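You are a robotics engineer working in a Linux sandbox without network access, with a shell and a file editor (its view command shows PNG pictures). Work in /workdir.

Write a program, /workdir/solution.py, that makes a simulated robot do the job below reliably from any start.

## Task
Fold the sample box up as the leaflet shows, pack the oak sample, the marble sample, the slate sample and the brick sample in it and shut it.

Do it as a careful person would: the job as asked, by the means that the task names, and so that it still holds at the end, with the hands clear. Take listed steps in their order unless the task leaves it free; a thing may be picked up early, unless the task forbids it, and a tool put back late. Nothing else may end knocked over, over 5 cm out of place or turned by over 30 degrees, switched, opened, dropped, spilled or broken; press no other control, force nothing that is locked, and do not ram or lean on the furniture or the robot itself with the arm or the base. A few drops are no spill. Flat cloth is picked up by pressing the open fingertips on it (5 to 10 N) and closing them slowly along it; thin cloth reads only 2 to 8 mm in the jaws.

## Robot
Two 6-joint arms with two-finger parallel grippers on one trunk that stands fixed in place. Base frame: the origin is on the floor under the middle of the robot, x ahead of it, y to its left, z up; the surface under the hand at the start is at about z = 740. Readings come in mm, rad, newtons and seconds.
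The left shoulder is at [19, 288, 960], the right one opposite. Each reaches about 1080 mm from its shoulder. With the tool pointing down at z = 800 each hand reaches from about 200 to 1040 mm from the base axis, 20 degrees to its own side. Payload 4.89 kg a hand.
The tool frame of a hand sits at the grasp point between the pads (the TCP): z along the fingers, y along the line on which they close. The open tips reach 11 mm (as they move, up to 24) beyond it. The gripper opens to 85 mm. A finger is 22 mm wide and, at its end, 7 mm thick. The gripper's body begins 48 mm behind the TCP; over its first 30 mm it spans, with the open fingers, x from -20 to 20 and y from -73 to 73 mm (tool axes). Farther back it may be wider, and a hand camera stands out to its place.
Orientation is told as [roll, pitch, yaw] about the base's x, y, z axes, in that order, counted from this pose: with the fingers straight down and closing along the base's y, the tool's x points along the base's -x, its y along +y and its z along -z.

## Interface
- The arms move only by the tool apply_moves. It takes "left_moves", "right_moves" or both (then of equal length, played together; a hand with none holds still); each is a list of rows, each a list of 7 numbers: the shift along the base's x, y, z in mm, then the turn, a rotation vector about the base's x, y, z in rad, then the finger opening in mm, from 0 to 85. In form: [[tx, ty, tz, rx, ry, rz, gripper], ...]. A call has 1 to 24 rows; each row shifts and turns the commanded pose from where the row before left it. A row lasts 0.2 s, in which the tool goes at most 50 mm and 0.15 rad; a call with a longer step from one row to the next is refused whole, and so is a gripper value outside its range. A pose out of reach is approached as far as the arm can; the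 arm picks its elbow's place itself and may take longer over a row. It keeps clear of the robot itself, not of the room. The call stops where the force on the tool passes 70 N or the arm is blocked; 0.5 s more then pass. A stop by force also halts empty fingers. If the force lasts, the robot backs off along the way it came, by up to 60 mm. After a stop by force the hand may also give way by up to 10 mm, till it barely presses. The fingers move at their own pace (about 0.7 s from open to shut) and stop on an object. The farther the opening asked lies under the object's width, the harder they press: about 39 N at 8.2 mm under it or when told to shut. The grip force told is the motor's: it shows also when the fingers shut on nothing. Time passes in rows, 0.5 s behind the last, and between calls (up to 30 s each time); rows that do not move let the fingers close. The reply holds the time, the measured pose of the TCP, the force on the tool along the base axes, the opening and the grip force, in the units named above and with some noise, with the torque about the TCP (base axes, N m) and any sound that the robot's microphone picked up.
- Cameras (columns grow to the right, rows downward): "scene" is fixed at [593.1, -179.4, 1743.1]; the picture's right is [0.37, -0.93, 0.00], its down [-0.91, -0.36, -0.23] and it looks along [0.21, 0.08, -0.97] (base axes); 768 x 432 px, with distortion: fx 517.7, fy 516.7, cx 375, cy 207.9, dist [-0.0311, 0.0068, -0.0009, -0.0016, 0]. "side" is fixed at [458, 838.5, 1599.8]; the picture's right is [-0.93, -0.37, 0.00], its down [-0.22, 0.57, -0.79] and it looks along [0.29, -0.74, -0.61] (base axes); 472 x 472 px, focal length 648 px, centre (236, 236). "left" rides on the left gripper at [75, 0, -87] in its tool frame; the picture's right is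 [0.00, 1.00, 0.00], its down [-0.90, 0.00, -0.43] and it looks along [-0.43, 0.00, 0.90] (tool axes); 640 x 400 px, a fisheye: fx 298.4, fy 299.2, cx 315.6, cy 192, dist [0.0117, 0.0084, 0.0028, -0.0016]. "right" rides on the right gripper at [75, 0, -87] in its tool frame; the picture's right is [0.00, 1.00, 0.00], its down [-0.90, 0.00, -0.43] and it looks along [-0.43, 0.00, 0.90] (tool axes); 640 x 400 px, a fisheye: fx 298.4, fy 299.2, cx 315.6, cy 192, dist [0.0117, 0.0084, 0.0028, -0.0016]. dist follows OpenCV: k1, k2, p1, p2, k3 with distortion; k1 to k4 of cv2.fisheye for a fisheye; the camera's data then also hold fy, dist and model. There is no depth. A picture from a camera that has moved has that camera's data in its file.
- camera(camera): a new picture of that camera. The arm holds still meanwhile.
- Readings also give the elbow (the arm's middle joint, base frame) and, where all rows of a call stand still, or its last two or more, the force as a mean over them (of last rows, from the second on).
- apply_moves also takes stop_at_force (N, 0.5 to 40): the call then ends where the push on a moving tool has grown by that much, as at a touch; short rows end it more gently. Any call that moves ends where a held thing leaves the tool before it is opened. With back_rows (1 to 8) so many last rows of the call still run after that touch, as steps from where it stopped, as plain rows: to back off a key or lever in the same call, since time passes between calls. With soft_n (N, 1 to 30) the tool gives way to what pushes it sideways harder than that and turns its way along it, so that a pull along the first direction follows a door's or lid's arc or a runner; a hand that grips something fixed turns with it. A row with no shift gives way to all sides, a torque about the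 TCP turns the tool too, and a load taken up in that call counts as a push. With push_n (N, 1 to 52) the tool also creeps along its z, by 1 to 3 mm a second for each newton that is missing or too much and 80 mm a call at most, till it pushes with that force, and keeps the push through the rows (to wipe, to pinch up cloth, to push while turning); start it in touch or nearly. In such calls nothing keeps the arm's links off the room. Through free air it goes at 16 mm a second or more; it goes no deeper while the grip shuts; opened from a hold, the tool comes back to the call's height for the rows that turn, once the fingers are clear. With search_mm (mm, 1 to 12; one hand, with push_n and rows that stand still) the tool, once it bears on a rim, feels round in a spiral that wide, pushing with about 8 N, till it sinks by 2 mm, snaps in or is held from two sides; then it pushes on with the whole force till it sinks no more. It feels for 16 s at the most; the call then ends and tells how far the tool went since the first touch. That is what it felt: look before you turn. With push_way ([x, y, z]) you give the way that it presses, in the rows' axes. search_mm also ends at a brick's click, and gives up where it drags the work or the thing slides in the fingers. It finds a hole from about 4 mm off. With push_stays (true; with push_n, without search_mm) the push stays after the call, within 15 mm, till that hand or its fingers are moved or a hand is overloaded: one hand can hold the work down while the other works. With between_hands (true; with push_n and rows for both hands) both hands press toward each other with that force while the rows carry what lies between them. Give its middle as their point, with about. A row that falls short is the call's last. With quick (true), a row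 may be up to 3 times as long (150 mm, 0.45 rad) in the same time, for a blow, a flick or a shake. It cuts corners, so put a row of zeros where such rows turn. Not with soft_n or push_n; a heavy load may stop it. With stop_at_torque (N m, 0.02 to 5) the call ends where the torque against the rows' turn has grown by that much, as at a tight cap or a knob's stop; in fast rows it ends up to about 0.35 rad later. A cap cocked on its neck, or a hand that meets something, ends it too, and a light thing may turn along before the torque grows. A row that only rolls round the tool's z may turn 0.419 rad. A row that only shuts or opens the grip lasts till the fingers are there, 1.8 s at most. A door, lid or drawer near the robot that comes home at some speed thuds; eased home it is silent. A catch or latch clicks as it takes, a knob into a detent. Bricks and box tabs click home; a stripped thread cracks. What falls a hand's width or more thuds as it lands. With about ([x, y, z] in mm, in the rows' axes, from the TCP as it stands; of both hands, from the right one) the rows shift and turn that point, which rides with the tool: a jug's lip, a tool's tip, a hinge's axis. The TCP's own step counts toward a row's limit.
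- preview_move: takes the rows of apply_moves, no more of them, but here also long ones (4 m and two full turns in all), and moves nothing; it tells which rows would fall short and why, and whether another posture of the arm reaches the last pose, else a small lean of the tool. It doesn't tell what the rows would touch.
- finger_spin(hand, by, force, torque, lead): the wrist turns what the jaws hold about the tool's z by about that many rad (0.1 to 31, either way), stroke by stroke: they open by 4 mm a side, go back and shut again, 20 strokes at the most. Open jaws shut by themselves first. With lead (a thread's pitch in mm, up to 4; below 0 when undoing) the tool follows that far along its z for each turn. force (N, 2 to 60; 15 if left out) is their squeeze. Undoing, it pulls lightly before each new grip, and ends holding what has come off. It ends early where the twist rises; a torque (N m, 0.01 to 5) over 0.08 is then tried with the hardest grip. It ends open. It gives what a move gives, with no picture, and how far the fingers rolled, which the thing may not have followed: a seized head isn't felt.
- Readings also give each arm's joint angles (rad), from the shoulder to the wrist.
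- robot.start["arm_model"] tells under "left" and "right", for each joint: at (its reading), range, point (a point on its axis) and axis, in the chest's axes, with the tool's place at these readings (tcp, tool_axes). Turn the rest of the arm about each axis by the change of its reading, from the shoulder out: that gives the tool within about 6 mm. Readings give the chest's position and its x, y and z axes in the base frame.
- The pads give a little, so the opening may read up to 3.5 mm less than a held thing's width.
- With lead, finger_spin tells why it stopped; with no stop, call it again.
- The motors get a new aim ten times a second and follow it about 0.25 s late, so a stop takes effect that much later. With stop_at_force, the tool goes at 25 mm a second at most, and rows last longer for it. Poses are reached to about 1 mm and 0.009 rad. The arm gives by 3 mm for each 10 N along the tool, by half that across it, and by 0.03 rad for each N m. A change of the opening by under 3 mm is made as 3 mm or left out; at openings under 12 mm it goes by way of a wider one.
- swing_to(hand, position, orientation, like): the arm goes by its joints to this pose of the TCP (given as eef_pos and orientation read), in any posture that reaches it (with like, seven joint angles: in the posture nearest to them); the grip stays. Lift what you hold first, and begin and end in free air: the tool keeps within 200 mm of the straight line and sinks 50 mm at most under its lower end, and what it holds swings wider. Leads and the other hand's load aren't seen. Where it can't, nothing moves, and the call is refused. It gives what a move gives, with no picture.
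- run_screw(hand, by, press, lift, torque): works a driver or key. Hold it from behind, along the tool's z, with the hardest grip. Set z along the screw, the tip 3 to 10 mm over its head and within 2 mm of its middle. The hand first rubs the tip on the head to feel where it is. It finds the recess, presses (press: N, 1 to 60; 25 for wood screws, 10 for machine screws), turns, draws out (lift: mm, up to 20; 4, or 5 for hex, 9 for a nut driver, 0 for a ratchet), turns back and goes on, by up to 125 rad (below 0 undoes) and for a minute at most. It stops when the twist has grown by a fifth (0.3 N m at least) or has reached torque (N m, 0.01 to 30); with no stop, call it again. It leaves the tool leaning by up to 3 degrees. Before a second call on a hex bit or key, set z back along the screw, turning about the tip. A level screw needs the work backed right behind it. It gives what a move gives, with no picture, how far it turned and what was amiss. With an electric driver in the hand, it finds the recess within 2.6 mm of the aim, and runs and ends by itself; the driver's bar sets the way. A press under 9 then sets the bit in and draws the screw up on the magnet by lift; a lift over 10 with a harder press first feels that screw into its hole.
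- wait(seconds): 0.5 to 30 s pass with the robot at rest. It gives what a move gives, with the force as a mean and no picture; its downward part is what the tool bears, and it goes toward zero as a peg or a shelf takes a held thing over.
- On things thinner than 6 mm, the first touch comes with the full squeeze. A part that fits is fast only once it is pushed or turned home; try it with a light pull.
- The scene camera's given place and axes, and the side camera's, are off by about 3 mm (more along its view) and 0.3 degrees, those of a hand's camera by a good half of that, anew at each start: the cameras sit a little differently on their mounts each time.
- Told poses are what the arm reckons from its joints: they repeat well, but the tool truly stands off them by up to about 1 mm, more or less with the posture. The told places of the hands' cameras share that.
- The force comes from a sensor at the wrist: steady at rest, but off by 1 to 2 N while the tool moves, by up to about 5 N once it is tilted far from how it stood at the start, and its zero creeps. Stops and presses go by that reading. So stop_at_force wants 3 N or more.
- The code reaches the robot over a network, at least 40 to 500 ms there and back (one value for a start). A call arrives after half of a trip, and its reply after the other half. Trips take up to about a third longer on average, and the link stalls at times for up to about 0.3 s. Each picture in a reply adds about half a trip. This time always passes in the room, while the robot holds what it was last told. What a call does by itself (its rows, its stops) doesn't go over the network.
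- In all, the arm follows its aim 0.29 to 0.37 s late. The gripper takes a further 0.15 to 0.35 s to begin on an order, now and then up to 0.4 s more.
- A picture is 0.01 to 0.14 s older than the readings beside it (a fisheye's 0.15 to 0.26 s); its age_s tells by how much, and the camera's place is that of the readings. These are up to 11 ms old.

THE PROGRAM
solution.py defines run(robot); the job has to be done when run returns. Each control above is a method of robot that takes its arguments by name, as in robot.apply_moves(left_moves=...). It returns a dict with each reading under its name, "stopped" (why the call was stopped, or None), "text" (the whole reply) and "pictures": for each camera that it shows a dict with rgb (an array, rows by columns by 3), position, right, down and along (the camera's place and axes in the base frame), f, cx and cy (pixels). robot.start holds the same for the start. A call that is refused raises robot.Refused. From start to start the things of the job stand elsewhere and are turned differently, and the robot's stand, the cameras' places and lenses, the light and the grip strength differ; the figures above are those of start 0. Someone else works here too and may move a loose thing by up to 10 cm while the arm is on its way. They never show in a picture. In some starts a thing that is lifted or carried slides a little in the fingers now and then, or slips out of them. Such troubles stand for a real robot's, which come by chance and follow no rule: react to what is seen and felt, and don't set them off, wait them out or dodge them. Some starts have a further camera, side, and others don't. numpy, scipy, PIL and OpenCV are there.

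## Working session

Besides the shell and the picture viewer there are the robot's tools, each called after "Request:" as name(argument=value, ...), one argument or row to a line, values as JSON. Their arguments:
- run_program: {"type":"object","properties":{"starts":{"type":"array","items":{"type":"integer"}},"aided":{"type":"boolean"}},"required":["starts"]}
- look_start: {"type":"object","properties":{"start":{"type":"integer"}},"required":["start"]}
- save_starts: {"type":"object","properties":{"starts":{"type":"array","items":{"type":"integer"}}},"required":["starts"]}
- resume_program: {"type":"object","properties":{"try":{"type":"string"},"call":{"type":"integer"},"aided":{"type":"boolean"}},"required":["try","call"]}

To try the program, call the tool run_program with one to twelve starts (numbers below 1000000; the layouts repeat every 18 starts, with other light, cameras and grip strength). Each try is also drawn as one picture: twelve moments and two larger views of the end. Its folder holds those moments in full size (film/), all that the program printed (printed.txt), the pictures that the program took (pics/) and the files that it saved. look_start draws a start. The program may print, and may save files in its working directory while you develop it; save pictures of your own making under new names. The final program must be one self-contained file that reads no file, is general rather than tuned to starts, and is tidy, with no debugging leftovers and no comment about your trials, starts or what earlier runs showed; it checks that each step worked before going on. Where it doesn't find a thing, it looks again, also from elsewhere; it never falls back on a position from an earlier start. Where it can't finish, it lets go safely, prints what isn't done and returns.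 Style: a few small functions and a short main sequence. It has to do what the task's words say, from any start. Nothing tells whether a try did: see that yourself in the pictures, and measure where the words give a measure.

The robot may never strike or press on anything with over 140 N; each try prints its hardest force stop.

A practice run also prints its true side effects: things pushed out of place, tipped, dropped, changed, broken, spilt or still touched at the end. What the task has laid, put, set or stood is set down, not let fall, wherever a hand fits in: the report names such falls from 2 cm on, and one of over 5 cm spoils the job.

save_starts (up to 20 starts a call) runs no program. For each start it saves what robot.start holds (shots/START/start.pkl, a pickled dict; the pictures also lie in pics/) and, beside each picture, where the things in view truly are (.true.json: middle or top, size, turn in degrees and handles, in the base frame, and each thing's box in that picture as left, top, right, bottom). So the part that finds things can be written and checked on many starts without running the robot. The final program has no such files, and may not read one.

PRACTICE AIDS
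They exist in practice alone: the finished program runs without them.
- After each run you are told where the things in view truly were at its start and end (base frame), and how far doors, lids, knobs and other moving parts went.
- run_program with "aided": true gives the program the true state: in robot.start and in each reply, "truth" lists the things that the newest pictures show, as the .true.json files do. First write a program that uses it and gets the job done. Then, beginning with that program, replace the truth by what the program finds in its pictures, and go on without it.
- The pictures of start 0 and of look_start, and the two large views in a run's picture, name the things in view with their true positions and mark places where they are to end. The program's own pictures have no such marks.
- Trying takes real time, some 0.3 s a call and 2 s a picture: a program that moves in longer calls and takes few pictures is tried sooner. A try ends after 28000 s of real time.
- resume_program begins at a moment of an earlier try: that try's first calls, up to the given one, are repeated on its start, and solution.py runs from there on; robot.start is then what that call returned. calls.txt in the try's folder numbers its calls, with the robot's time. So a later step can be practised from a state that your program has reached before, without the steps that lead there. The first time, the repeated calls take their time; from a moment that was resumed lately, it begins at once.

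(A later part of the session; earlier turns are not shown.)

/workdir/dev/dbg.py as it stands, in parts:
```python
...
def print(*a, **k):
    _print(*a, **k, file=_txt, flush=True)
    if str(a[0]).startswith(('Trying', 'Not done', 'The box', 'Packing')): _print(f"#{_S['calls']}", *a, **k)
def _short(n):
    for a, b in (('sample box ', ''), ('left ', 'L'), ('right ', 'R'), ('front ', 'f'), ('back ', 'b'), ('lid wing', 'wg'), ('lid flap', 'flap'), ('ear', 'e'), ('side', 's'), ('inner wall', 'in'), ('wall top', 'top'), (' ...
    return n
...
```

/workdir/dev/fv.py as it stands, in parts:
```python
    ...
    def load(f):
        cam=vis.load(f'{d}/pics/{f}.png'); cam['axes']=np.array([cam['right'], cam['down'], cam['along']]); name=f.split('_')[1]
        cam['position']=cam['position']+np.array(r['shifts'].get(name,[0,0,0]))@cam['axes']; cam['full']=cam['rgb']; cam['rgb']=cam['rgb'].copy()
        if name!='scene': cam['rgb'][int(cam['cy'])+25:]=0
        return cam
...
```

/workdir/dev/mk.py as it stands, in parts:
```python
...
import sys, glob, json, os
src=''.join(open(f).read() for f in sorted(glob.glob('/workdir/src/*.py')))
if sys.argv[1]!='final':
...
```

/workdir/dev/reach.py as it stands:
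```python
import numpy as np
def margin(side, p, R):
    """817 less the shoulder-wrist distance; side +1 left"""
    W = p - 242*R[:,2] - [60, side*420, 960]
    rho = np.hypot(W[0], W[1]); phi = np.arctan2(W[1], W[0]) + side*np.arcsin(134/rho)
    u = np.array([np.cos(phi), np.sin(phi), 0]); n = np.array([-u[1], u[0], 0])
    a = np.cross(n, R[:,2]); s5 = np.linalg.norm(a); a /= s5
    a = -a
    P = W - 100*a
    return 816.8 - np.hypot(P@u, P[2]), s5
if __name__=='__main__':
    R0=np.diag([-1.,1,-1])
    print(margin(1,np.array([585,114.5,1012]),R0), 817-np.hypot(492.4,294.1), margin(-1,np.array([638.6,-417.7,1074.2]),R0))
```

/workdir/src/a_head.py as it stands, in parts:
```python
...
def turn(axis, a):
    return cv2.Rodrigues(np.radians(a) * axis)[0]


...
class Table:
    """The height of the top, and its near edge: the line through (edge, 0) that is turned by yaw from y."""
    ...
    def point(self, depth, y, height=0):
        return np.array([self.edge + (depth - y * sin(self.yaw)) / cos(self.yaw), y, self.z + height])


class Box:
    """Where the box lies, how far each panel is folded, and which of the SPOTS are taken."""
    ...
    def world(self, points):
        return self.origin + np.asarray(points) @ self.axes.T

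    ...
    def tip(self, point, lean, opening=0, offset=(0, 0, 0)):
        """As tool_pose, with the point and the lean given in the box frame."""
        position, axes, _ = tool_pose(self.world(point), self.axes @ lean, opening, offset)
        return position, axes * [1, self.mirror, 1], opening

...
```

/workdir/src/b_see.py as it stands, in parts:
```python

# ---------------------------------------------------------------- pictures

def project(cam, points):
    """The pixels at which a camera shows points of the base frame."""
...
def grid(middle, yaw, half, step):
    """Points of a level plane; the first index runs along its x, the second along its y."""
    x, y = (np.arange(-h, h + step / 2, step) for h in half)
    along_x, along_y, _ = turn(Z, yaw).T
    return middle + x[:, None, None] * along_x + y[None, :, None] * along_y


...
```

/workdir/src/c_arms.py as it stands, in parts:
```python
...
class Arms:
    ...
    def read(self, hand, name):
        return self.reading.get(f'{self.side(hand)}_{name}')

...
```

View /workdir/runs/037_start9/film.png

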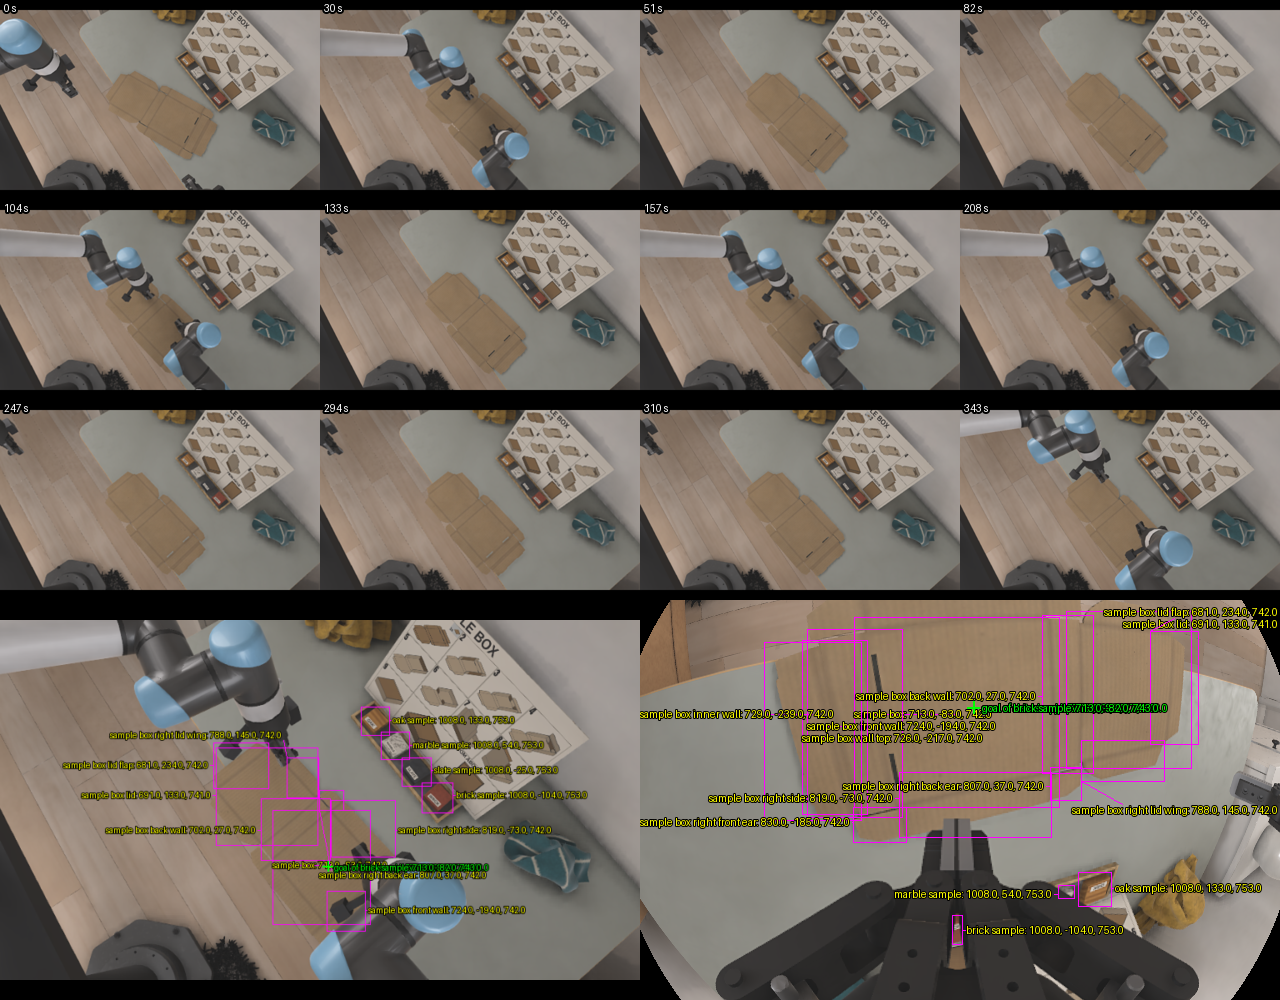

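```bash
cd /workdir && for r in 037_start1 037_start3 037_start14 028_start6; do echo $r; grep -m4 -A0 -E "^(5|6|11|12|17|18) " runs/$r/moves.txt | cut -c1-150;  grep -E "q0.9" runs/$r/log.txt 2>/dev/null| head -5 | cut -c1-100; done; head -16 runs/037_start1/moves.txt | cut -c1-150; sed -n 120,140p runs/037_start14/log.txt | cut -c1-250
```

```text
037_start1
5 10.9 apply_moves |F [ 40.3 -43.9   2.8] F[-3.1 -0.2  8. ] g0.0 |K [ 39.7 163.2   3.2] F[-1.2  0.5  8.2] g0.0 
6 14.8 apply_moves |F [-140.2 -155.5    2.9] F[2.7 1.7 5.8] g0.0 |K [-52.1  30.5   3.5] F[1.9 2.9 8.1] g0.0 
--
11 27.0 apply_moves |F [-496.2 -325.8  270. ] F[ 0.7 -0.1  0.2] g0.0 |K [-149.3  460.9  269.7] F[ 0.6  0.1 -0.3] g0.0 
12 31.6 apply_moves |F [ 40.3 -43.   81.7] F[-0.4 -0.4 -0.8] g0.0 |K [ 39.3 163.9  80.3] F[-0.1  0.2  1. ] g0.0 
   fit#2 q0.96 [752.7  68.9  23.8]  err [ 7.7 -3.9 -0.1]
   fit q0.47   fit#11 q0.97 [663.9 -64.2   2.5]  err [-2.9 -3.6  0. ]
   fit#20 q0.97 [649.8 -73.7   0.8]  err [-2.5 -3.7  0.1]
   fit#29 q0.97 [646.7 -73.9   0.6]  err [-2.8 -3.5  0.1]
   fit#32 q0.97 [647.  -72.7   0.4] z740.2 err [-2.4 -2.3 -0.1]
037_start3
5 12.2 apply_moves |F [ 41.1 -43.1   3.5] F[-1.2 -0.8  8.8] g0.0 |K [ 40.9 163.7   2. ] F[-1.9  0.9  7.7] g0.0 
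6 16.3 apply_moves |F [-108.8 -185.4    3.5] F[2.6 0.4 5.6] g0.0 |K [-47.8  11.6   2. ] F[3.7 3.  6. ] g0.0 
--
11 28.6 apply_moves |F [ 40.  -44.3   3.5] F[-0.3 -0.7  7.5] g0.0 |K [ 40.  163.5   1.9] F[-1.2  0.2  7.4] g0.0 
12 32.6 apply_moves |F [ 25.4 -50.5   3.4] F[ 3.8 -0.1  8.6] g0.0 |K [ 28.9 156.2   2. ] F[5.1 3.7 8.4] g0.0 
   fit#17 q0.97 [645.7 -65.8   0.1] z739.0 err [-1.8  0.2 -0.1]
   fit#20 q0.96 [647.1 -67.9  -0. ] z739.0 err [-0.4 -2.  -0.2]
   fit#26 q0.97 [646.6 -64.2  -0.1] z738.1 err [-1.   1.8 -0.3]
037_start14
5 11.6 apply_moves |F [ 40.8 -43.7   3.3] F[-2.6 -1.3  8.5] g0.0 |K [ 39.5 163.6   2.6] F[-2.3 -0.1  8.6] g0.0 
6 15.9 apply_moves |F [ -31.4 -274.8    3.7] F[0.2 3.9 6.6] g0.0 |K [-49.7 -69.3   2.5] F[0.9 2.9 7.1] g0.0 
--
11 27.5 apply_moves |F [ 39.8 -43.    3.3] F[-1.9  0.1  8.8] g0.0 |K [ 40.2 163.2   2.6] F[-1.6  0.5  8.2] g0.0 
12 31.4 apply_moves |F [ 35.9 -65.    3.2] F[0.8 4.2 6.6] g0.0 |K [ 17.3 140.4   2.7] F[2.8 3.4 8.8] g0.0 
   fit q0.43   fit#2 q0.97 [ 741.5 -136.8    4.8]  err [ 5.6  2.  -0.1]
   fit#8 q0.97 [663.4  50.7   5.2]  err [5.2 1.6 0.1]
   fit#14 q0.97 [654.5  72.7   1. ]  err [5.3 1.3 0.1]
   fit#15 q0.97 [654.5  72.7   1. ]  err [5.3 1.3 0.1]
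   fit#17 q0.97 [648.6  70.9   1. ] z740.3 err [-0.8 -0.4  0.2]
028_start6
5 12.1 apply_moves |F [ 40.3 -42.6   2.9] F[-3.2  1.2  8. ] g0.0 |K [ 39.3 163.4   3.4] F[-2.   0.9  7.3] g0.0 
6 16.1 apply_moves |F [ -45.9 -117.4    3.2] F[2.  1.6 7.8] g0.0 |K [-22.8  88.2   3.8] F[1.8 2.9 6.1] g0.0 
--
11 29.7 apply_moves |F [ 39.7 -42.5   3.1] F[-2.  -0.7  6.9] g0.0 |K [ 40.5 162.8   3.5] F[-3.   0.   9.4] g0.0 
12 33.7 apply_moves |F [ 32.  -47.5   3. ] F[ 2.5 -0.1  7. ] g0.0 |K [ 34.  159.7   3.4] F[2.  3.3 8.8] g0.0 
[0] raise the far side
1 2.3 apply_moves |F [-170.3 -428.9  269.9] F[ 0.3  0.2 -0.3] g0.0 |K [-170.7  430.   269.4] F[ 0.4 -0.1 -0.1] g0.0 
3 8.0 apply_moves |F [ 40.  -41.3  82.5] F[-0.6  0.3 -0.8] g0.0 |K [ 39.4 162.6  81.9] F[ 0.5 -0.3  0.7] g0.0 
4 9.2 apply_moves |F [ 40.3 -44.1   9.5] F[-0.1  0.1 -0.9] g0.0 |K [ 39.9 162.6   8.8] F[-0.1 -0.4  1. ] g0.0 
5 10.9 apply_moves |F [ 40.3 -43.9   2.8] F[-3.1 -0.2  8. ] g0.0 |K [ 39.7 163.2   3.2] F[-1.2  0.5  8.2] g0.0 
6 14.8 apply_moves |F [-140.2 -155.5    2.9] F[2.7 1.7 5.8] g0.0 |K [-52.1  30.5   3.5] F[1.9 2.9 8.1] g0.0 
7 19.3 apply_moves |F [-498.7 -326.9  266.7] F[0.1 0.4 0.2] g0.0 |K [-150.4  459.7  268.6] F[-0.2 -0.5  0. ] g0.0 
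9 23.3 apply_moves |F [ -90.7 -121.6  319.6] F[ 0.2 -0.6  0.2] g0.0 |K [-150.   459.5  268.7] F[ 0.3 -0.1  0.3] g0.0 
11 27.0 apply_moves |F [-496.2 -325.8  270. ] F[ 0.7 -0.1  0.2] g0.0 |K [-149.3  460.9  269.7] F[ 0.6  0.1 -0.3] g0.0 
12 31.6 apply_moves |F [ 40.3 -43.   81.7] F[-0.4 -0.4 -0.8] g0.0 |K [ 39.3 163.9  80.3] F[-0.1  0.2  1. ] g0.0 
13 32.8 apply_moves |F [ 39.7 -43.    9. ] F[ 0.2 -0.5 -0.9] g0.0 |K [ 40.5 163.5   9.1] F[-0.  -0.1  0.9] g0.0 
14 34.5 apply_moves |F [ 40.  -43.    2.6] F[-2.8 -1.   7.6] g0.0 |K [ 39.9 163.5   3.1] F[-1.8  0.3  8.8] g0.0 
15 38.4 apply_moves |F [ 19.7 -54.9   3. ] F[3.6 0.9 8.3] g0.0 |K [ 28.8 151.9   3.4] F[1.9 3.1 7.8] g0.0 
16 42.7 apply_moves |F [-252.1 -355.6  263.9] F[0.5 0.2 0.1] g0.0 |K [-214.6  503.1  265.8] F[ 0.3 -0.1  0.4] g0.0 
18 46.7 apply_moves |F [ 42.9 -17.6 319.5] F[ 0.2 -0.8  0.5] g0.0 |K [-214.5  503.2  265.7] F[ 0.3 -0.1  0. ] g0.0 
20 50.4 apply_moves |F [-249.7 -356.   270.1] F[0.  0.2 0.2] g0.0 |K [-211.7  503.8  270.7] F[-0.  -0.1  0.2] g0.0 
[20] raise the lid #341 t745
   push 1.5
   fit#352 q0.95 [645.6  70.3   3.5]  err [-1.1 -3.4  0.5] bw42
     true [646.7  73.7   3. ] fw91 in86 Lbe87 Lfe90 Ls90 flap56 Rbe87 Rfe90 Rs90 top93
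[21] tuck the wings in #353 t779
   !! 355 ['stops so far: 1', 'stopped in row 15 (left hand): the arm was blocked (arm near the other arm); the commanded pose is now the mea']
Trying to tuck the wings in: stopped in row 15 (left hand): the arm was blocked (arm near the other arm); the commanded pose is now the measured one
   !! 356 ['stops so far: 1']
   !! 357 ['stops so far: 2', 'stopped in row 15 (left hand): the arm was blocked (arm near the other arm); the commanded pose is now the mea']
Trying to tuck the wings in: stopped in row 15 (left hand): the arm was blocked (arm near the other arm); the commanded pose is now the measured one
   !! 358 ['stops so far: 2']
   !! 359 ['stops so far: 3', 'stopped in row 15 (left hand): the arm was blocked (arm near the other arm); the commanded pose is now the mea']
Trying to tuck the wings in: stopped in row 15 (left hand): the arm was blocked (arm near the other arm); the commanded pose is now the measured one
     true [646.6  73.6   2.9] bw41 Lbe87 Lwg66 Ls90 flap56 Rbe87 Rwg66 Rs90
Not done: tuck the wings in; tuck the flap in; push the box onto the table
```

```bash
cd /workdir && cat > dev/t8.py <<'E'
import glob, pickle, json
exec(''.join(open(f).read() for f in sorted(glob.glob('src/*.py'))))
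tiles=[]
for k in range(18):
    st=pickle.load(open(f'shots/{k}/start.pkl','rb')); cam=st['pictures']['scene']
    T=json.load(open(glob.glob(f'shots/{k}/**/*scene*.true.json',recursive=True)[0]))
    T=T if isinstance(T,list) else T.get('things',T)
    b=[t for t in T if t['name']=='sample box'][0]
    box=Box(Table()); box.origin=np.array([*b['centre'][:2],740.]); box.mirror=-1 if abs(b['yaw'])>90 else 1; box.yaw=(b['yaw']+90)%180-90
    pts=grid(np.array([850,0,740.]),0,(300,600),2.5)
    im=cv2.remap(cam['rgb'],project(cam,pts),None,cv2.INTER_LINEAR)
    for p in ([107,-158,0],[100,312,0]):
        w=box.world(p); cv2.circle(im,(int((w[1]+600)/2.5),int((w[0]-550)/2.5)),5,(255,0,0),1)
    im=im[::-1,::-1].copy(); cv2.putText(im,f'{k} {b["centre"][:2]} {b["yaw"]}',(5,15),0,0.5,(255,255,0),1)
    tiles.append(im)
cv2.imwrite('v/notch.png',np.vstack([np.hstack(tiles[i:i+3]) for i in range(0,18,3)])[...,::-1])
E
python3 dev/t8.py
```

```text
(no output)
```

View /workdir/v/notch.png

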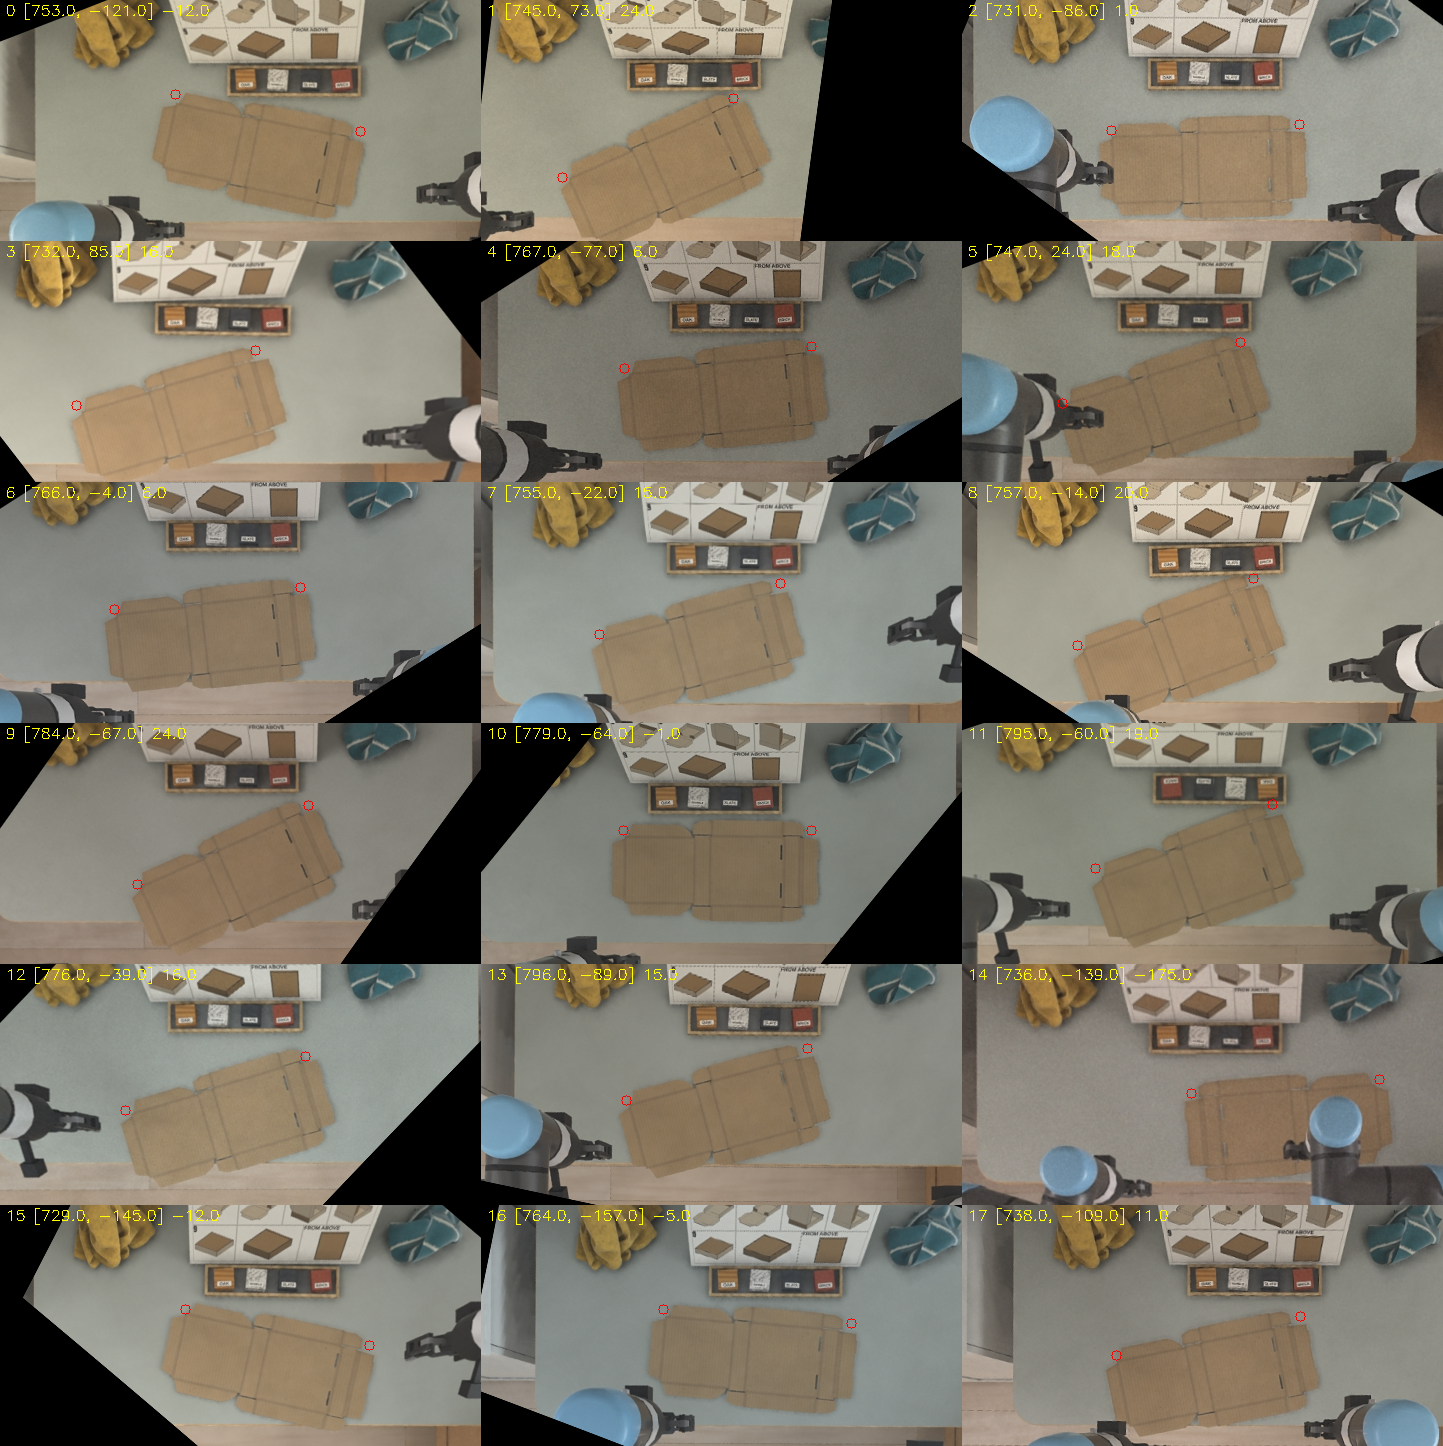

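```bash
cd /workdir && for r in 037_start14 037_start1 037_start3; do echo $r; awk '/^\[1\]/{exit} {print}' runs/$r/moves.txt | grep -n "" | awk -F: '{print}' | tail -n +12 | grep -E "K \[ ?-(9|10)[0-9]\.|F \[1[01][0-9]\.|wait" | cut -d: -f2- | cut -c1-150; done; cat dev/fv.py; ls runs/037_start14/pics | head -5; ls runs/037_start14/pics | wc -l
```

```text
037_start14
27 69.0 apply_moves |F [105.5  -0.   19.7] F[ 0.1  0.1 -1.2] g64.4 |K [-101.8   43.2    9.6] F[ 0.2 -0.4 -0.5] g0.0 
28 70.4 apply_moves |F [105.4  -0.1  19.7] F[ 0.5  0.2 -1.2] g64.4 |K [-101.9   43.4    1. ] F[-0.8 -0.4  1.5] g0.0 
29 71.7 apply_moves |F [84.2 -0.5 19.4] F[ 0.6 -0.3 -0.7] g64.4 |K [-102.    43.6    0.7] F[-0.2 -0.2  0.9] g0.0 
30 73.0 apply_moves |F [84.5 -0.4 19.3] F[ 0.8 -0.3 -0.8] g64.4 |K [-101.2   43.7    9.6] F[-0.1  0.8 -0.2] g0.0 
31 74.1 apply_moves |F [84.6 -0.4 19.3] F[ 0.8 -0.4 -1.1] g64.4 |K [-101.6   43.9   79.8] F[-0.   0.6 -0.8] g0.0 
36 85.7 wait |F [58.4 -0.4 40.2] F[ 0.6  0.1 -1.5] g44.4 |K [ 5.1 43.2  2.5] F[-7.9  1.4 29.6] g0.0 
38 89.6 wait |F [82.2 -0.  33.6] F[ 0.3 -0.1 -1.2] g64.4 |K [ 5.4 43.1  2.5] F[-6.7  1.5 29.2] g0.0 
40 92.3 apply_moves |F [100.2  -0.   96.1] F[ 0.1  0.4 -1.5] g64.4 |K [ 4.2 43.9 68.2] F[ 0.1 -0.4 -0.6] g0.0 
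41 93.6 apply_moves |F [118.2 -16.2 139.7] F[ 0.2 -0.3 -1.2] g64.4 |K [ 4.3 43.9 68.3] F[ 0.3 -0.5 -0.6] g0.0 
42 94.9 apply_moves |F [118.2 -15.9 139.5] F[-0.1 -0.1 -1.1] g64.4 |K [  4.6  65.2 128.9] F[-0.1 -0.2 -0.6] g0.0 
63 149.3 apply_moves |F [106.3   1.   17.8] F[ 0.4 -0.2 -1.2] g64.0 |K [-100.5   43.4    7.8] F[0.2 0.2 0.1] g0.0 
64 150.7 apply_moves |F [106.2   1.   18.3] F[ 0.2 -0.2 -1.1] g64.0 |K [-101.3   43.2   -0.3] F[-0.1 -0.5  0.6] g0.0 
65 152.0 apply_moves |F [84.6  1.1 18.7] F[ 1.1  0.1 -1.5] g64.4 |K [-101.2   43.3   -0.5] F[ 0.5 -0.2  0.2] g0.0 
66 153.3 apply_moves |F [84.6  1.1 18.6] F[ 0.5  0.  -1.7] g64.0 |K [-101.2   43.1   10.2] F[ 0.  -0.5 -0.2] g0.0 
67 154.4 apply_moves |F [84.6  1.1 18.5] F[ 0.7 -0.1 -1.6] g64.0 |K [-101.4   43.4   80.1] F[-0.2 -0.3 -1. ] g0.0 
72 165.2 wait |F [60.8  0.6 42.9] F[5.7 0.  2.3] g45.6 |K [ 5.5 43.4  2.5] F[-8.3  1.8 29.3] g0.0 
74 169.1 wait |F [82.4  1.2 33.7] F[ 0.5 -0.4 -0.8] g64.8 |K [ 5.5 43.6  2.5] F[-6.9  1.4 29.1] g0.0 
75 170.4 apply_moves |F [100.    1.4  96.5] F[ 0.1 -0.1 -1.5] g64.8 |K [ 5.6 43.6  2.5] F[-5.7  1.8 28.9] g0.0 
037_start1
42 106.5 apply_moves |F [106.5   0.4  18.9] F[-0.3  0.  -1.6] g64.4 |K [-100.5   44.2    9.9] F[0.5 0.3 1.3] g0.0 
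43 107.8 apply_moves |F [106.6   0.1  19. ] F[-0.6  0.  -2.2] g64.4 |K [-99.9  44.6   0.7] F[ 0.7 -0.1  1.9] g0.0 
44 109.2 apply_moves |F [86.   0.3 18.4] F[ 0.   0.  -2.1] g64.4 |K [-100.    44.6    0.7] F[0.1 0.2 1.5] g0.0 
45 110.5 apply_moves |F [86.2  0.3 18.4] F[ 0.   0.2 -2. ] g64.4 |K [-100.1   44.8    9.3] F[0.5 0.4 0.5] g0.0 
46 111.6 apply_moves |F [86.2  0.3 18.3] F[ 0.   0.2 -2.3] g64.4 |K [-100.3   44.6   79.2] F[0.  0.1 0.6] g0.0 
51 122.3 wait |F [61.5  0.3 42.7] F[ 5.2 -0.   0.9] g45.6 |K [ 6.1 44.3  3.5] F[-4.9  1.7 28.9] g0.0 
53 126.3 wait |F [82.8  0.  33.3] F[-0.5 -0.1 -2.2] g63.6 |K [ 6.4 44.3  3.5] F[-4.3  1.1 28.6] g0.0 
54 128.5 apply_moves |F [101.    0.7  95.5] F[-0.4  0.  -2.5] g63.6 |K [ 6.4 44.2  3.5] F[-4.9  1.5 29.2] g0.0 
037_start3
27 72.2 apply_moves |F [105.6   0.4  18.4] F[ 1.   0.  -0.6] g63.9 |K [-99.7  43.5   9.9] F[ 0.5  0.3 -0.3] g0.0 
28 73.7 apply_moves |F [105.5   0.2  18.4] F[ 1.2 -0.3 -0.4] g63.9 |K [-100.4   43.9   -0.1] F[ 0.5  0.8 -0.8] g0.0 
29 75.1 apply_moves |F [84.5  0.5 18.3] F[2.  0.1 0.1] g63.9 |K [-100.3   44.1   -0.2] F[ 1.   0.7 -1.3] g0.0 
30 76.5 apply_moves |F [84.6  0.5 18.3] F[1.9 0.3 0.1] g63.9 |K [-100.4   44.     8.8] F[ 0.4  1.2 -1.8] g0.0 
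31 77.8 apply_moves |F [84.6  0.5 18.3] F[ 1.8 -0.1 -0.2] g63.9 |K [-101.6   44.1   78.7] F[ 1.1  0.1 -1.3] g0.0 
36 89.3 wait |F [60.8 -0.  41.8] F[ 7.4 -0.5  3.1] g44.9 |K [ 5.8 43.8  1.3] F[-4.2  3.5 30.1] g0.0 
38 93.6 wait |F [81.4  0.5 33.1] F[ 1.1 -0.5  0.4] g63.9 |K [ 6.  43.7  1.3] F[-3.4  3.2 30. ] g0.0 
39 95.9 apply_moves |F [100.    0.7  94.4] F[ 1.3 -0.3 -0.2] g63.9 |K [ 6.1 43.7  1.3] F[-3.3  3.1 29.9] g0.0 
"""fv.py run state_index picture [hinge=angle ...] : show a fit"""
import sys, json, glob; sys.path.insert(0,'/workdir/dev')
import vis
exec(open('/workdir/src/a_head.py').read()+open('/workdir/src/b_see.py').read())
np.set_printoptions(precision=1, suppress=True)
def state(run, index):
    d=glob.glob(f'/workdir/runs/{run}*')[0]; r=json.load(open(d+'/states.json'))[str(index)]
    table=Table(); table.z,table.edge,table.yaw=r['table']; b=Box(table); b.origin,b.yaw,b.mirror=np.array(r['origin']),r['yaw'],r['mirror']; b.folds.update(r['folds']); b.taken=r['taken']
    def load(f):
        cam=vis.load(f'{d}/pics/{f}.png'); cam['axes']=np.array([cam['right'], cam['down'], cam['along']]); name=f.split('_')[1]
        cam['position']=cam['position']+np.array(r['shifts'].get(name,[0,0,0]))@cam['axes']; cam['full']=cam['rgb']; cam['rgb']=cam['rgb'].copy()
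        if name!='scene': cam['rgb'][int(cam['cy'])+25:]=0
        return cam
    return b, load
def show(cam, s):
    pts=grid(s.world([0,80,0]),s.yaw,(230,400),1); card=card_map(cam,s.table,pts); m=silhouette(cam,s,pts)
    im=cv2.remap(cam['full'],project(cam,pts),None,cv2.INTER_LINEAR); e=cv2.morphologyEx(m,cv2.MORPH_GRADIENT,np.ones((2,2)))>0
    c=np.uint8(np.dstack([127+127*card]*3)); im[e]=(255,0,255); c[e]=(255,0,255)
    return np.hstack([im[::-1,::-1][:360],c[::-1,::-1][:360]])[...,::-1]
if __name__=='__main__':
    b,load=state(*sys.argv[1:3]); cam=load(sys.argv[3]); H=[]
    for a in sys.argv[4:]:
        n,v=a.split('='); n=n.replace('_',' '); b.folds[n.strip('?')]=float(v); H+=[n.strip('?')]*n.endswith('?')
    for ways in ((),(X,Y)):
        if H or ways:
            s,q=fit_box(cam,b,H,ways); print(len(ways),s.origin,round(s.yaw,1),[round(s.folds[h],1) for h in H],round(q,2))
    cv2.imwrite('/workdir/v/ov.png',show(cam,s))
000_left.json
000_left.png
000_right.json
000_right.png
000_scene.json
156
```

```bash
cd /workdir && cat > dev/t9.py <<'E'
import sys, glob; sys.path.insert(0,'dev')
from reach import margin
exec(''.join(open(f).read() for f in sorted(glob.glob('src/*.py'))))
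box=Box(Table()); box.table.edge=652; box.origin=box.table.point(43,-68)
for ry in (23,28,32,36):
    print(ry,[(rx,[round(margin(-1,*box.tip([x,y,z],turn(Y,ry)@turn(X,rx)@turn(Z,90),64,(11,-32,0))[:2])[0]) for x,y,z in ((134,-10,70),(134,-10,3),(128,-40,50))]) for rx in (18,25,32)])
import json
for k in range(18):
    T=json.load(open(glob.glob(f'shots/{k}/**/*scene*.true.json',recursive=True)[0])); T=T if isinstance(T,list) else T.get('things',T)
    b=[t for t in T if t['name']=='sample box'][0]
    box=Box(Table()); box.origin=np.array([*b['centre'][:2],740.]); box.mirror=m=-1 if abs(b['yaw'])>90 else 1; box.yaw=(b['yaw']+90)%180-90
    print(k,[[round(margin(s,*box.tip([x,y,z],turn(Y,-L),0,(11,0,0))[:2])[0]) for L in (0,8,15)] for s,x,y in ((-m,96,-158),(m,95,314)) for z in (0,60)], round(margin(-m,*box.tip([0,-110,80],np.eye(3))[:2])[0]))
E
python3 dev/t9.py; ls runs/037_start14/pics | grep right | tail -30 | tr '\n' ' '; grep -n "camera" runs/037_start14/calls.txt | sed -n 1,3p
```

```text
23 [(18, [30, 38, 47]), (25, [45, 52, 60]), (32, [59, 65, 74])]
28 [(18, [7, 14, 23]), (25, [22, 29, 37]), (32, [37, 43, 51])]
32 [(18, [-12, -4, 4]), (25, [3, 10, 18]), (32, [19, 25, 33])]
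36 [(18, [-31, -23, -14]), (25, [-15, -8, 0]), (32, [2, 8, 15])]
0 [[152, 187, 216], [146, 182, 211], [26, 64, 94], [21, 59, 90]] 219
1 [[-8, 29, 60], [-14, 24, 56], [274, 309, 336], [266, 301, 331]] 88
2 [[126, 162, 193], [119, 157, 188], [132, 168, 198], [125, 163, 194]] 207
3 [[22, 59, 89], [16, 54, 85], [241, 277, 307], [233, 270, 301]] 109
4 [[73, 110, 140], [67, 105, 137], [128, 163, 192], [121, 158, 188]] 161
5 [[26, 64, 94], [21, 59, 91], [234, 269, 297], [226, 262, 292]] 120
6 [[54, 90, 120], [48, 85, 117], [142, 178, 208], [135, 172, 204]] 136
7 [[43, 80, 111], [37, 75, 107], [203, 237, 265], [195, 231, 260]] 137
8 [[25, 62, 93], [19, 57, 89], [231, 264, 291], [223, 258, 286]] 122
9 [[4, 41, 71], [-2, 36, 68], [217, 247, 271], [209, 241, 266]] 108
10 [[80, 116, 146], [74, 111, 142], [78, 115, 145], [72, 109, 141]] 158
11 [[4, 42, 72], [-1, 37, 69], [179, 212, 238], [172, 205, 233]] 104
12 [[25, 62, 93], [19, 58, 89], [185, 219, 246], [178, 212, 241]] 121
13 [[21, 59, 89], [16, 54, 86], [149, 182, 209], [142, 176, 204]] 120
14 [[63, 94, 120], [57, 89, 116], [117, 154, 185], [111, 149, 181]] 113
15 [[180, 215, 244], [173, 209, 240], [42, 79, 110], [36, 74, 106]] 249
16 [[124, 161, 191], [117, 155, 186], [45, 82, 111], [39, 77, 107]] 205
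17 [[94, 132, 162], [88, 126, 158], [178, 211, 238], [171, 205, 234]] 189
250_right.json 250_right.png 251_right.json 251_right.png 262_right.json 262_right.png 263_right.json 263_right.png 274_right.json 274_right.png 275_right.json 275_right.png 283_right.json 283_right.png 284_right.json 284_right.png 335_right.json 335_right.png 337_right.json 337_right.png 356_right.json 356_right.png 358_right.json 358_right.png 370_right.json 370_right.png 372_right.json 372_right.png 396_right.json 396_right.png 2:2 2.8 s camera
8:8 20.1 s camera
14:14 35.7 s camera
```

```bash
cd /workdir && ls runs/037_start14/pics | grep -v json | tr '\n' ' ' | cut -c1-1200; python3 dev/fv.py 037_start14 13 262_right back_wall?=40 near_wing=66
```

```text
000_left.png 000_right.png 000_scene.png 000_side.png 002_scene.png 010_scene.png 018_scene.png 019_scene.png 021_right.png 026_left.png 034_left.png 058_scene.png 066_scene.png 067_scene.png 069_right.png 073_left.png 081_left.png 097_left.png 100_left.png 108_left.png 110_left.png 120_left.png 121_left.png 129_left.png 137_left.png 145_left.png 154_left.png 187_left.png 199_left.png 200_left.png 212_right.png 220_right.png 229_right.png 238_right.png 239_right.png 250_right.png 251_right.png 262_right.png 263_right.png 274_right.png 275_right.png 283_right.png 284_right.png 287_scene.png 289_scene.png 291_left.png 293_left.png 304_scene.png 306_scene.png 307_scene.png 309_scene.png 311_scene.png 313_left.png 315_left.png 326_scene.png 328_scene.png 329_scene.png 331_scene.png 333_scene.png 335_right.png 337_right.png 347_scene.png 349_scene.png 350_scene.png 352_scene.png 354_scene.png 356_right.png 358_right.png 366_scene.png 368_scene.png 370_right.png 372_right.png 382_scene.png 384_scene.png 385_scene.png 396_right.png 397_scene.png 404_scene.png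 
0 [646.4  66.  740.1] 3.2 [np.float64(42.0)] 0.66
2 [646.2  69.  740.1] 2.9 [np.float64(40.7)] 0.68
```

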